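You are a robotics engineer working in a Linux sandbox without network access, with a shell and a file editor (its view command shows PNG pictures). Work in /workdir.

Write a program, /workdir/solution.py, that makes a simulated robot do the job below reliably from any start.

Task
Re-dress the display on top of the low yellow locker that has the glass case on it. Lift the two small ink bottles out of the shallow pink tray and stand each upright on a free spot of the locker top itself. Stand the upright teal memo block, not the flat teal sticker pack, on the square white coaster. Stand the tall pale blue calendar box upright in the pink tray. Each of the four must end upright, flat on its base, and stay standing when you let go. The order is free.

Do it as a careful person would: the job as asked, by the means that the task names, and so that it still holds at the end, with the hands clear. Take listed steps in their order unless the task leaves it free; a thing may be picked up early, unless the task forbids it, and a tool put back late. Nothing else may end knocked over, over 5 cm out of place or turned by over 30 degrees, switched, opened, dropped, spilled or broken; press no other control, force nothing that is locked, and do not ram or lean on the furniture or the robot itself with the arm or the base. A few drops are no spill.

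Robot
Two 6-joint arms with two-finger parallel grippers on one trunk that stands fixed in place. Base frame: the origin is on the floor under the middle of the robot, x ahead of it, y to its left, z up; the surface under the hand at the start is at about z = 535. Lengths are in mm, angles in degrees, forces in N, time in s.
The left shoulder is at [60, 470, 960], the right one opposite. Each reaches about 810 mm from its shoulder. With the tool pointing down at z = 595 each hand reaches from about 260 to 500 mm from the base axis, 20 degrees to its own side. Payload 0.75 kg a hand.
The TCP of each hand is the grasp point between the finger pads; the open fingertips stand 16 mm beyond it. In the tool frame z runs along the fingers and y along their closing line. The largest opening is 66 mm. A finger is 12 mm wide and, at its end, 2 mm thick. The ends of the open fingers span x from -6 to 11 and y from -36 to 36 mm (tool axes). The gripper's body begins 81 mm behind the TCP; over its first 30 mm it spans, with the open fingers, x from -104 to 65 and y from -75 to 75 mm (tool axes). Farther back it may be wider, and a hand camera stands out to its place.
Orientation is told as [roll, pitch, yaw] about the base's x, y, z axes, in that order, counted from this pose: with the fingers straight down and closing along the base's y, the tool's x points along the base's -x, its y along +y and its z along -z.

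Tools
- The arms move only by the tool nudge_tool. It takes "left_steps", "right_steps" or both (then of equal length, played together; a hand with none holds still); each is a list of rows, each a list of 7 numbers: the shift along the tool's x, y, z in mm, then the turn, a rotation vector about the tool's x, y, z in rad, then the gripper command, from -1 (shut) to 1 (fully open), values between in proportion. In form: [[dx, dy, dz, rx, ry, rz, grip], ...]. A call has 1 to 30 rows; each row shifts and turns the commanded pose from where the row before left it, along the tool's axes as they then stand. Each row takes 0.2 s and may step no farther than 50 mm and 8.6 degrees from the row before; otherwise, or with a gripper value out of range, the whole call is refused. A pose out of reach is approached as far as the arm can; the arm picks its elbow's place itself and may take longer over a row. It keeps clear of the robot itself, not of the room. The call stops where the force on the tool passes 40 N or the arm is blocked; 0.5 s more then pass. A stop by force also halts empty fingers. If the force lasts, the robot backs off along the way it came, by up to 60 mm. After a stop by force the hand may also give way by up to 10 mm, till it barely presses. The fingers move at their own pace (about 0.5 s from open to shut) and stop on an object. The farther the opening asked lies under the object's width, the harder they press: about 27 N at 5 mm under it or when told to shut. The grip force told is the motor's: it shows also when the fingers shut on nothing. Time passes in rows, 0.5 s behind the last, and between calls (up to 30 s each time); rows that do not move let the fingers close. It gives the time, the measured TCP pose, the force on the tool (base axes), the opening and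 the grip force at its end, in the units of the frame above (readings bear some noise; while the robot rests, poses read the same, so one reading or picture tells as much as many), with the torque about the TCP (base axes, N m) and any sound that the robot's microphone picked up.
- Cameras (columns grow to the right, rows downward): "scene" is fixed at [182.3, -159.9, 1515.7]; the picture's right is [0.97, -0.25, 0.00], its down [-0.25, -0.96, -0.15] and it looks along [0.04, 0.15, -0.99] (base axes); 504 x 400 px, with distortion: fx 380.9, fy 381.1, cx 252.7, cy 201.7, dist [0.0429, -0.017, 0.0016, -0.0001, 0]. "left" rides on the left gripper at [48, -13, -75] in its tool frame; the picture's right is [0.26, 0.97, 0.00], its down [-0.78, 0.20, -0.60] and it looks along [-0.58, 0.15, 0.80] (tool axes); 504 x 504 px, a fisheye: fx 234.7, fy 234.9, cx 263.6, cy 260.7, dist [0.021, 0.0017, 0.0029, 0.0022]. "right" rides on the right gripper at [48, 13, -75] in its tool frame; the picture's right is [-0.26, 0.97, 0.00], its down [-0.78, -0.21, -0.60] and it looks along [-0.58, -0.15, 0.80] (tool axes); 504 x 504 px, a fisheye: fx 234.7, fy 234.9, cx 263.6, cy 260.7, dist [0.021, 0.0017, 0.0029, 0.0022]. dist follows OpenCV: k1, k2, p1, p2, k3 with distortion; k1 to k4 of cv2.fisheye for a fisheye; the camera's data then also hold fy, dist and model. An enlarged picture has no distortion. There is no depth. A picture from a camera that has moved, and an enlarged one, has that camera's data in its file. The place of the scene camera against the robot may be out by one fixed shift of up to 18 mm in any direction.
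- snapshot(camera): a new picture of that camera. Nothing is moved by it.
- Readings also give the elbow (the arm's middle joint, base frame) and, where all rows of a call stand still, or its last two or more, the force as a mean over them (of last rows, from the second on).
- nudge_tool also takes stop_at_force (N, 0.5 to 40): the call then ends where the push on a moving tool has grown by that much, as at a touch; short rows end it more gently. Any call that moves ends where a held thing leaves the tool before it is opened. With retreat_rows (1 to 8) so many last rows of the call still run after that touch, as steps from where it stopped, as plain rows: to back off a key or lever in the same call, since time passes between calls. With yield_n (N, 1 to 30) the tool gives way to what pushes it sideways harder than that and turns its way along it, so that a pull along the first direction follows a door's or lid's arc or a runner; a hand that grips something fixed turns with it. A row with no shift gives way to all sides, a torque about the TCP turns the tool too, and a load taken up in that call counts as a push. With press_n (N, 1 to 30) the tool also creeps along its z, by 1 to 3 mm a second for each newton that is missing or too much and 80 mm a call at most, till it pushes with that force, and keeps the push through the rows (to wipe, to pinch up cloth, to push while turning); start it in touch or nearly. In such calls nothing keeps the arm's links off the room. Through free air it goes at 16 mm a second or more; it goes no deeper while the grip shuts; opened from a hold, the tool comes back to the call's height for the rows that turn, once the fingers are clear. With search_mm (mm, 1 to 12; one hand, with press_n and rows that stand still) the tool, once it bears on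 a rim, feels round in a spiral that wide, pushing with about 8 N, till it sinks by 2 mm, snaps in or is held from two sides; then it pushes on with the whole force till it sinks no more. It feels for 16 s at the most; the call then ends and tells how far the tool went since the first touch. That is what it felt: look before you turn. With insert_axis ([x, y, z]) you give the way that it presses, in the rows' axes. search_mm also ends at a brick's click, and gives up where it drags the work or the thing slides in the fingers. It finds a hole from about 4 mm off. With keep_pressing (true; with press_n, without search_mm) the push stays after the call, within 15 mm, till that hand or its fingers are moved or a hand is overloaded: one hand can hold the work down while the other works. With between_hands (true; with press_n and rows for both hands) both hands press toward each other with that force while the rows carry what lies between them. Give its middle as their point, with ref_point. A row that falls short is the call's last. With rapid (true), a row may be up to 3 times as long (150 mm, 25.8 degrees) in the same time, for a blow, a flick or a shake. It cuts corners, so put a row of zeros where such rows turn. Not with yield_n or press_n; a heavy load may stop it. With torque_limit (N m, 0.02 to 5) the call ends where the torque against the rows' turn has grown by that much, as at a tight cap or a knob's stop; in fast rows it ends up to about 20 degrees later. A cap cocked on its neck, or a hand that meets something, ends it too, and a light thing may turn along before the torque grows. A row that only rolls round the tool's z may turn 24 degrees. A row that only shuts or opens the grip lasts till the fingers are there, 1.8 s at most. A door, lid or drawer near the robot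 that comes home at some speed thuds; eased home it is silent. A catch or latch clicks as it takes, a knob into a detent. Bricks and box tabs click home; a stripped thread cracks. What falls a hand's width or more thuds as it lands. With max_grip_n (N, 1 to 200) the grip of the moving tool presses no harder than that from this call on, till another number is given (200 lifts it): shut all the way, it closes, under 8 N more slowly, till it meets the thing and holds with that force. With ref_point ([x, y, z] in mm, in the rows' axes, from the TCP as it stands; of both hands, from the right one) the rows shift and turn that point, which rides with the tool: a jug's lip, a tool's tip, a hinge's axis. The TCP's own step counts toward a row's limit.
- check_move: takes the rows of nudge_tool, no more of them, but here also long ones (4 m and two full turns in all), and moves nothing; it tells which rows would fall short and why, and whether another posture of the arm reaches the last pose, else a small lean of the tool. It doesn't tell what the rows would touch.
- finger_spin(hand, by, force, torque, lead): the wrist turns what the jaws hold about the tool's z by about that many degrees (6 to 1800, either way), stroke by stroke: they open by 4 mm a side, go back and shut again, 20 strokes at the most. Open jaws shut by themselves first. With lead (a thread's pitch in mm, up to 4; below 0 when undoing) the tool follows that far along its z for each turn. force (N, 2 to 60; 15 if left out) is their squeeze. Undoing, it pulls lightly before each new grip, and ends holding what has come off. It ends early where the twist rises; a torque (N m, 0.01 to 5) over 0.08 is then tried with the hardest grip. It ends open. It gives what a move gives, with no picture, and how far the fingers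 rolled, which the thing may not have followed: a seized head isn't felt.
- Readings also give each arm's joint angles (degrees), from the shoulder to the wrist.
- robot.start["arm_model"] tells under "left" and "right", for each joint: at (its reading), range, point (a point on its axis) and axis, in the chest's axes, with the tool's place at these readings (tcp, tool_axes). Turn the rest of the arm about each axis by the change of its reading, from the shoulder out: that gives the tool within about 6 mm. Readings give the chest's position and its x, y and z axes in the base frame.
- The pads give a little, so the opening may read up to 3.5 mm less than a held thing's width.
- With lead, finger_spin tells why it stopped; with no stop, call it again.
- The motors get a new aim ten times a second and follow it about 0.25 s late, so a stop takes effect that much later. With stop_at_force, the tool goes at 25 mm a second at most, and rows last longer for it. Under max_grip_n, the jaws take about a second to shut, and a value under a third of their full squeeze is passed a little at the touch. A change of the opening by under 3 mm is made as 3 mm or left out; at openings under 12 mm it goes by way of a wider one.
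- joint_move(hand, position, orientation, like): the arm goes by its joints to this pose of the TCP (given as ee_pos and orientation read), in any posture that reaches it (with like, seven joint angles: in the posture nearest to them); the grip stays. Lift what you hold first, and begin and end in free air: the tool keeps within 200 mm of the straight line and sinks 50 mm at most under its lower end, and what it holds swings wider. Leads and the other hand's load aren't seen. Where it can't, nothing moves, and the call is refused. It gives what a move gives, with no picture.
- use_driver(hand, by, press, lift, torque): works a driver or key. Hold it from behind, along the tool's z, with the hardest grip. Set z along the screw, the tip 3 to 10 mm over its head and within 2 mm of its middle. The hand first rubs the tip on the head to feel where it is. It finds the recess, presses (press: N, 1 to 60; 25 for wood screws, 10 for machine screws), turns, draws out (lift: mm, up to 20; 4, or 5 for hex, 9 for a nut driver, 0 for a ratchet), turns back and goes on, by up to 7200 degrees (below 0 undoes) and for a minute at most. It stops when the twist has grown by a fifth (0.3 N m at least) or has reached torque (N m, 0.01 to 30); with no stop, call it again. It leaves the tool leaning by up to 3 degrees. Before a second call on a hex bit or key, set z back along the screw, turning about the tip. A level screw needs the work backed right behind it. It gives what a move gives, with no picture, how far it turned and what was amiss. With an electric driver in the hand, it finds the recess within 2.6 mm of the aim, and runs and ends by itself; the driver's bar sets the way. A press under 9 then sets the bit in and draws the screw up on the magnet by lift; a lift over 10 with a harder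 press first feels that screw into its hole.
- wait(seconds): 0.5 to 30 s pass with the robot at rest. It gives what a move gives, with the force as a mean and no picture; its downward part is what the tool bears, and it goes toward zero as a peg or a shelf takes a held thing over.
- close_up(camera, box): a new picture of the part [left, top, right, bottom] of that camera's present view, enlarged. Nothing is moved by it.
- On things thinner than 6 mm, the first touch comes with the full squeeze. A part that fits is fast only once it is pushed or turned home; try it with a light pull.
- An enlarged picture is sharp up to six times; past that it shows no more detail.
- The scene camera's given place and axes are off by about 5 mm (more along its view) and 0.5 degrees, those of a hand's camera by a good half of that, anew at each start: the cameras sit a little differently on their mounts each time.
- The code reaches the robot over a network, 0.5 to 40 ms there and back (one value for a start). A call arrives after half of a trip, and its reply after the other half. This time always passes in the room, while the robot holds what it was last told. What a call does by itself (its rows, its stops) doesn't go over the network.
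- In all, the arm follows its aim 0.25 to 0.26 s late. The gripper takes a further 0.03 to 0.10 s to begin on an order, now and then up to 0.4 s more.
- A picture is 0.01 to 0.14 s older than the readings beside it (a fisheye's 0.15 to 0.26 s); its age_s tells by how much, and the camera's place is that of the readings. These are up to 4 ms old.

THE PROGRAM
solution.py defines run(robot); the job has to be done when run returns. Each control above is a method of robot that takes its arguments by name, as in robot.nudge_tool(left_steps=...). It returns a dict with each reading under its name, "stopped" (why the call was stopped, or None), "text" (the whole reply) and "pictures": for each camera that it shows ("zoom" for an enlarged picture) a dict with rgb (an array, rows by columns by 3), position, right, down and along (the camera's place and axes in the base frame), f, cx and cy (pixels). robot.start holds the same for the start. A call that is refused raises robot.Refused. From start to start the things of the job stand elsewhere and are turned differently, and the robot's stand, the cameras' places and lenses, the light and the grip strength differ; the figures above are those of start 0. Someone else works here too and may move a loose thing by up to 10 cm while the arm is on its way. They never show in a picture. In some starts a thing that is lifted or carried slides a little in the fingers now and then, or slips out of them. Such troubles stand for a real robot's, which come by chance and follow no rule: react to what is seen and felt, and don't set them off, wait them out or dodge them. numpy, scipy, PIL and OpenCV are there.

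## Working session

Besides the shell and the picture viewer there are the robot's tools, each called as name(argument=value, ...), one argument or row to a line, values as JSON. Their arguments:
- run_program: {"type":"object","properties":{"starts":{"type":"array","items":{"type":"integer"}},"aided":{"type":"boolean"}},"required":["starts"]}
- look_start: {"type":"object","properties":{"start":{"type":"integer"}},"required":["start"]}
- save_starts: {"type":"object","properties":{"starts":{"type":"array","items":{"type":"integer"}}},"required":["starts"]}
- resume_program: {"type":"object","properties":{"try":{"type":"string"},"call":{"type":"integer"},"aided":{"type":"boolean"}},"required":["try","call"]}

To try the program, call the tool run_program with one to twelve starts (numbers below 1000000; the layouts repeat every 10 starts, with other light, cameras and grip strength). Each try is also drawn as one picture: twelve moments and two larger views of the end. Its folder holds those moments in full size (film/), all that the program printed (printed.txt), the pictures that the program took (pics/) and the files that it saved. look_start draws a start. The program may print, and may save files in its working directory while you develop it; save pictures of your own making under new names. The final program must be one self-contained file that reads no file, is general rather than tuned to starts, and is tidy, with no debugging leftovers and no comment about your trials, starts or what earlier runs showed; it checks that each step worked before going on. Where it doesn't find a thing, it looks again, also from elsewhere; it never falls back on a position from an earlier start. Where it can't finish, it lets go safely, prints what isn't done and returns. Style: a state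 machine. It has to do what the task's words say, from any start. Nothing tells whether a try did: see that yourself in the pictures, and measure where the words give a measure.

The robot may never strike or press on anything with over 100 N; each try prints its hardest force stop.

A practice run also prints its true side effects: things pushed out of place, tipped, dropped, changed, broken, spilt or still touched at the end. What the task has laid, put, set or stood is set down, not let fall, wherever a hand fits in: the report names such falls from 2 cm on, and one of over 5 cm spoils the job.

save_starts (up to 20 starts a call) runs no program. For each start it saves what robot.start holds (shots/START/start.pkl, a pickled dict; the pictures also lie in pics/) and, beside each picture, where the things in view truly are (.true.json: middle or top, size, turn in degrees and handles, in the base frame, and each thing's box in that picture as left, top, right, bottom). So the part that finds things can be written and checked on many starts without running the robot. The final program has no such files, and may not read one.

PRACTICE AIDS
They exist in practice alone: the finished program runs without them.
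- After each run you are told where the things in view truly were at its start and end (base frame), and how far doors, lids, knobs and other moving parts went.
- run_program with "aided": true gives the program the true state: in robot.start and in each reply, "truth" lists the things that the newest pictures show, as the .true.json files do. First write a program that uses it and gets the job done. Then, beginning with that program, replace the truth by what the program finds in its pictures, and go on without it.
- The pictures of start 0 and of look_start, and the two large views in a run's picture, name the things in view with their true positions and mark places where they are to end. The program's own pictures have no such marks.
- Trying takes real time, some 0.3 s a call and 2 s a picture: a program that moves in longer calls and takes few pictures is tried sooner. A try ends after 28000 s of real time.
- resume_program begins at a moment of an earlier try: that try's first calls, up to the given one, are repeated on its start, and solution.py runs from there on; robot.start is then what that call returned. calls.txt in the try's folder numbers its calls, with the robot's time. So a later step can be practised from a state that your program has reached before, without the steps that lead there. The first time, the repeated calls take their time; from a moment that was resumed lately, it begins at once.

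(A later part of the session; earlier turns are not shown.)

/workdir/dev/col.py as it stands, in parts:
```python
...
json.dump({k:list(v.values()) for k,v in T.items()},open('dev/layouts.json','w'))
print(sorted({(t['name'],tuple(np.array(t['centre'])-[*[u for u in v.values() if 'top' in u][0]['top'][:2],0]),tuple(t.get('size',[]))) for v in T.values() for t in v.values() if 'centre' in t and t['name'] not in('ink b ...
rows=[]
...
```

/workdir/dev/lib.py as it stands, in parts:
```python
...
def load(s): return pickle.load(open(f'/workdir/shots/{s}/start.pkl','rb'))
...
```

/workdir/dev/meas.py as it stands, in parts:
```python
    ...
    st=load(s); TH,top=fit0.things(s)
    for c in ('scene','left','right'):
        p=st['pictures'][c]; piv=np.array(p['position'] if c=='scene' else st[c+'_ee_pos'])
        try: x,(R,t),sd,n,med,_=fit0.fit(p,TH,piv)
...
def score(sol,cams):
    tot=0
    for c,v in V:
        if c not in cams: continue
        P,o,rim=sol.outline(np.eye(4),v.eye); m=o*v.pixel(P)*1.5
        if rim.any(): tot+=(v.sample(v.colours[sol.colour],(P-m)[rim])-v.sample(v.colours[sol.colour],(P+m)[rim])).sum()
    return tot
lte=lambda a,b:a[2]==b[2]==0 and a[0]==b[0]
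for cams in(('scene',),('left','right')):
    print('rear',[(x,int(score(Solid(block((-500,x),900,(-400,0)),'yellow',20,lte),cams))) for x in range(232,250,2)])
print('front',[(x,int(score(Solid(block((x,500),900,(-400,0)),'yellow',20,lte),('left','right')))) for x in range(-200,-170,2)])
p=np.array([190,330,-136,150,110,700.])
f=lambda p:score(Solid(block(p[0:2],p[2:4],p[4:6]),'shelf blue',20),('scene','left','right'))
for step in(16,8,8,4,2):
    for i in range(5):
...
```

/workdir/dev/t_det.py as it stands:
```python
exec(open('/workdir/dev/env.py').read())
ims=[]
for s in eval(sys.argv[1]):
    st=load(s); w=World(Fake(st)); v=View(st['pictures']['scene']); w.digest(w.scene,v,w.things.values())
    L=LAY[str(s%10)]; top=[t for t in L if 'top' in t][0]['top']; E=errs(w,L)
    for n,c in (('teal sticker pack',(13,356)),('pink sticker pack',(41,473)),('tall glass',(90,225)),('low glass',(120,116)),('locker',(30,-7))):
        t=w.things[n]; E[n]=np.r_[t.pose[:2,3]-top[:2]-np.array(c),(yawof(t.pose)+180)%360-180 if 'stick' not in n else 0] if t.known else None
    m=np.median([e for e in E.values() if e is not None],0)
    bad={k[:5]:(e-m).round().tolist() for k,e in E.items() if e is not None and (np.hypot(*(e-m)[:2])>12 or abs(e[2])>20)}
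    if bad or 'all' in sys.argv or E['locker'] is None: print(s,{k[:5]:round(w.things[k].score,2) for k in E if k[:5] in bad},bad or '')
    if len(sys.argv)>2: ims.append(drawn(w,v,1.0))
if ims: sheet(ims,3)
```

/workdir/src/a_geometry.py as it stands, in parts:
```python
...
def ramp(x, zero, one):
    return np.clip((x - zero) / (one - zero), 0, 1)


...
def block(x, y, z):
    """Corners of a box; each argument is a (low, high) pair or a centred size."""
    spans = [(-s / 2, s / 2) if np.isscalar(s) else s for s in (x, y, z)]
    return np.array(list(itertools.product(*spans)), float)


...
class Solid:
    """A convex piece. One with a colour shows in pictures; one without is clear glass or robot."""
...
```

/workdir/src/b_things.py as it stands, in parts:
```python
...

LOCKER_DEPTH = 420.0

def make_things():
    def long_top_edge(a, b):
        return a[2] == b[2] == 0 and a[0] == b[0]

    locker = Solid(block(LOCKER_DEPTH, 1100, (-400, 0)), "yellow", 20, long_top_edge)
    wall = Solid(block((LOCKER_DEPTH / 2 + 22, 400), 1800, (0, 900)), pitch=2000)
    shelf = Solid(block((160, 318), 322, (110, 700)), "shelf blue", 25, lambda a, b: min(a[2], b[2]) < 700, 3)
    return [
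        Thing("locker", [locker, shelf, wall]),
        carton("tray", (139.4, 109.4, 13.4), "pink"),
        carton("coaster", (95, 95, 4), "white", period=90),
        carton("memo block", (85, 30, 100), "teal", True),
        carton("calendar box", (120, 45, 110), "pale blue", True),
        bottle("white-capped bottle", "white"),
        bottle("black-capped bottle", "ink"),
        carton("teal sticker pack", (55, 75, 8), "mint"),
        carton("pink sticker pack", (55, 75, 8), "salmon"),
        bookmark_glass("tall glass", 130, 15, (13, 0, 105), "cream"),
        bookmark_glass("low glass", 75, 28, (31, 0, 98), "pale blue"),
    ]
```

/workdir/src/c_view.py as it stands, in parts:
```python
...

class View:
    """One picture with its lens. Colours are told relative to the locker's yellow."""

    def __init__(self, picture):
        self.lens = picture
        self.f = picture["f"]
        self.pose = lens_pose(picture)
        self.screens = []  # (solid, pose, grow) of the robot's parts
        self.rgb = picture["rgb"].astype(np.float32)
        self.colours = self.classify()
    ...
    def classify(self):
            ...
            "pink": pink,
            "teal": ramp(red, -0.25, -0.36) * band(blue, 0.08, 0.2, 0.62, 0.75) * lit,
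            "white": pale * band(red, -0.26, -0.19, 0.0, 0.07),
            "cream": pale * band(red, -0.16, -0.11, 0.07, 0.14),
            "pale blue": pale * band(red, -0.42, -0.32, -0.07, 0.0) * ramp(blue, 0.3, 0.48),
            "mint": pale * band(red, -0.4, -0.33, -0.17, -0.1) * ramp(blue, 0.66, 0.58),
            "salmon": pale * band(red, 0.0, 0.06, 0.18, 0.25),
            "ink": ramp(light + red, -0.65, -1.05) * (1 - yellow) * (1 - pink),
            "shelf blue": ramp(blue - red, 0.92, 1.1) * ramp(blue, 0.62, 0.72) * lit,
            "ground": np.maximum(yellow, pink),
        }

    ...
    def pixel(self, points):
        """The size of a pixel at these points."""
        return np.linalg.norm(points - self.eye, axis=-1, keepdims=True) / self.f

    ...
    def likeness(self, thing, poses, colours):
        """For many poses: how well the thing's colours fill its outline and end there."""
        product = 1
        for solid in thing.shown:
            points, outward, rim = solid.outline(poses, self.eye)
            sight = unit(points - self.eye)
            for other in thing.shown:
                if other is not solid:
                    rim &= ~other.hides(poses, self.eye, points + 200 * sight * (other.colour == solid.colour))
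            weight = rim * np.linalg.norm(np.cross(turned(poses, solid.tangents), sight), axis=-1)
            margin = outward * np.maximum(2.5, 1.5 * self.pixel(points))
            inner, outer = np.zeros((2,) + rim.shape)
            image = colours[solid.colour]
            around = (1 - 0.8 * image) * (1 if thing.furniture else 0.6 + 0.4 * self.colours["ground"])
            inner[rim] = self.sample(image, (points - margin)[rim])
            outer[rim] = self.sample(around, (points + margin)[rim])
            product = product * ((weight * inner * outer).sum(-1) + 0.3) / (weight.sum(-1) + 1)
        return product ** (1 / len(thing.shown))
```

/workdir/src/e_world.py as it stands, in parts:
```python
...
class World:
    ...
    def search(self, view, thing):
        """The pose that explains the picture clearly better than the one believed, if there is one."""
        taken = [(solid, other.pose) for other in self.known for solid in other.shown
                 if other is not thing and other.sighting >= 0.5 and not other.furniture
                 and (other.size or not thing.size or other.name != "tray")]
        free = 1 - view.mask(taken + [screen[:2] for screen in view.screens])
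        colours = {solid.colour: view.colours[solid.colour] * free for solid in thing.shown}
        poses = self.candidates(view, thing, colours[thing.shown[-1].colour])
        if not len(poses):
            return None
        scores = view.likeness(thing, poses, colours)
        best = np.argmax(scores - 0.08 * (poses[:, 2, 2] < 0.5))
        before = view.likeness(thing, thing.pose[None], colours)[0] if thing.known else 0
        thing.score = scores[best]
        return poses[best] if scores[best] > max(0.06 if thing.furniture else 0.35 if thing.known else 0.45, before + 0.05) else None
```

View /workdir/view/o.png

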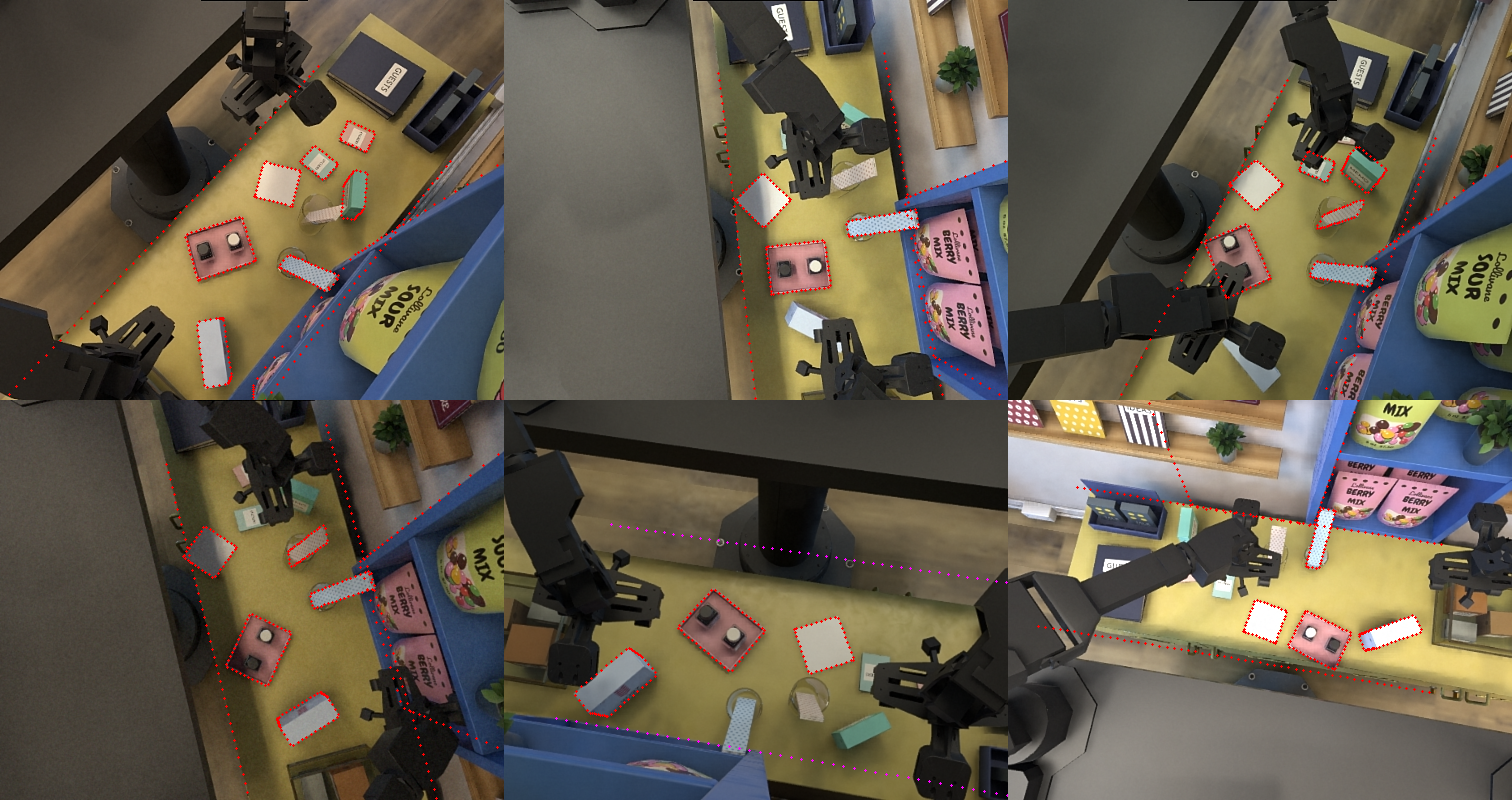

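```bash
cd /workdir && cat > dev/v.py <<'EOF'
exec(open('/workdir/dev/env.py').read())
for s,pts in ((42,[(400,135),(325,40),(440,40)]),(0,[(440,315),(470,135)]),(34,[(230,385),(100,350)]),(9,[(450,380)]),(25,[(410,100),(450,50)])):
    im=load(s)['pictures']['scene']['rgb']; print(s,[im[y-1:y+2,x-1:x+2].reshape(-1,3).mean(0).round().tolist() for x,y in pts], load(s)['pictures']['scene']['position'])
EOF
python3 dev/v.py; python3 - <<'EOF'
s=open('/workdir/dev/meas.py').read()
a=s.index("for cams in"); b=s.index("p=np.array([190")
s=s[:a]+s[b:s.index("for step in")]+'''
for h in (600,700,750,800,850,900,950,1000): print(h,int(score(Solid(block((191,350),(-168,154),(110,h)),'shelf blue',20),('scene',))))
print([(x,int(score(Solid(block((x,350),(-168,154),(110,800)),'shelf blue',20),('scene',)))) for x in range(184,212,4)])
print([(x,int(score(Solid(block((191,x),(-168,154),(110,800)),'shelf blue',20),('scene',)))) for x in range(320,380,8)])
'''
s=s.replace("('scene','left','right'):\n        p=","('scene',):\n        p=")
open('/workdir/dev/meas.py','w').write(s)
EOF
python3 dev/meas.py
```

```text
42 [[75.0, 104.0, 171.0], [81.0, 123.0, 215.0], [65.0, 97.0, 153.0]] [ 201.3   71.7 1566.9]
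0 [[219.0, 205.0, 110.0], [92.0, 144.0, 235.0]] [ 182.3 -159.9 1515.7]
34 [[84.0, 99.0, 134.0], [52.0, 73.0, 106.0]] [ 592.7   21.  1461.6]
9 [[50.0, 73.0, 105.0]] [ 597.6  -84.8 1451.7]
25 [[202.0, 125.0, 126.0], [70.0, 36.0, 45.0]] [ 111.  -218.1 1472.1]
53 53
600 1070
700 1087
750 1088
800 1079
850 1087
900 1077
950 1085
1000 1081
[(184, 606), (188, 805), (192, 1054), (196, 640), (200, 281), (204, 265), (208, 238)]
[(320, 887), (328, 899), (336, 912), (344, 996), (352, 1089), (360, 1065), (368, 1031), (376, 1004)]
```

```bash
cd /workdir && python3 - <<'EOF'
p='/workdir/src/b_things.py'; s=open(p).read()
s=s.replace("LOCKER_DEPTH = 420.0","LOCKER_DEPTH = 400.0")
s=s.replace("block((160, 318), 322, (110, 700))","block((151, 312), 322, (110, 750))").replace("min(a[2], b[2]) < 700","min(a[2], b[2]) < 750")
open(p,'w').write(s)
p='/workdir/src/c_view.py'; s=open(p).read()
s=s.replace('''ramp(blue - red, 0.92, 1.1) * ramp(blue, 0.62, 0.72) * lit,''','''largest_patch((blue - red > 1.02) & (blue > 0.68) & (lit > 0.5)),''')
s=s.replace('''class View:
''','''def largest_patch(pixels):
    """The filled hull of the largest group of these pixels."""
    pixels = cv2.medianBlur(pixels.astype(np.uint8), 3)
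    patch = np.zeros(pixels.shape, np.float32)
    if pixels.any():
        groups = cv2.connectedComponents(cv2.dilate(pixels, np.ones((13, 13))))[1] * pixels
        largest = groups == 1 + np.argmax(np.bincount(groups.ravel())[1:])
        cv2.fillConvexPoly(patch, cv2.convexHull(cv2.findNonZero(largest.astype(np.uint8))), 1)
    return patch


class View:
''')
s=s.replace("np.maximum(2.5, 1.5 * self.pixel(points))","np.maximum(max(2.5, solid.radius / 45), 1.5 * self.pixel(points))")
open(p,'w').write(s)
p='/workdir/src/e_world.py'; s=open(p).read()
s=s.replace("0.35 if thing.known else 0.45","0.35 if thing.known else 0.5")
open(p,'w').write(s)
s=open('dev/t_det.py').read()
s=s.replace("(30,-7)","(40,-7)")
open('dev/t_det.py','w').write(s)
EOF
export OMP_NUM_THREADS=1 OPENBLAS_NUM_THREADS=1; (python3 dev/t_det.py "range(0,30)" > /tmp/a.txt & python3 dev/t_det.py "range(30,60)" > /tmp/b.txt; wait); cat /tmp/a.txt /tmp/b.txt | tr -d "'" | sed 's/np.float64//g; s/\.0//g'
```

```text
1 {locke: (0.28)} {locke: [-1, 37, 0]}
9 {locke: (0.47)} {locke: [1, 66, 0]}
14 {locke: (0.49)} {locke: [-2, -17, 0]}
19 {locke: (0.26)} {locke: [-1, 35, 0]}
32 {locke: (0.32)} {locke: [-2, -14, 0]}
36 {locke: (0.38)} {locke: [0, -14, 0]}
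43 {locke: (0.47)} {locke: [-0, -16, 0]}
48 {locke: (0.39)} {locke: [-0, -15, -0]}
55 {locke: (0.25)} {locke: [-0, -60, 0]}
59 {locke: (0.4)} {locke: [2, -80, -0]}
```

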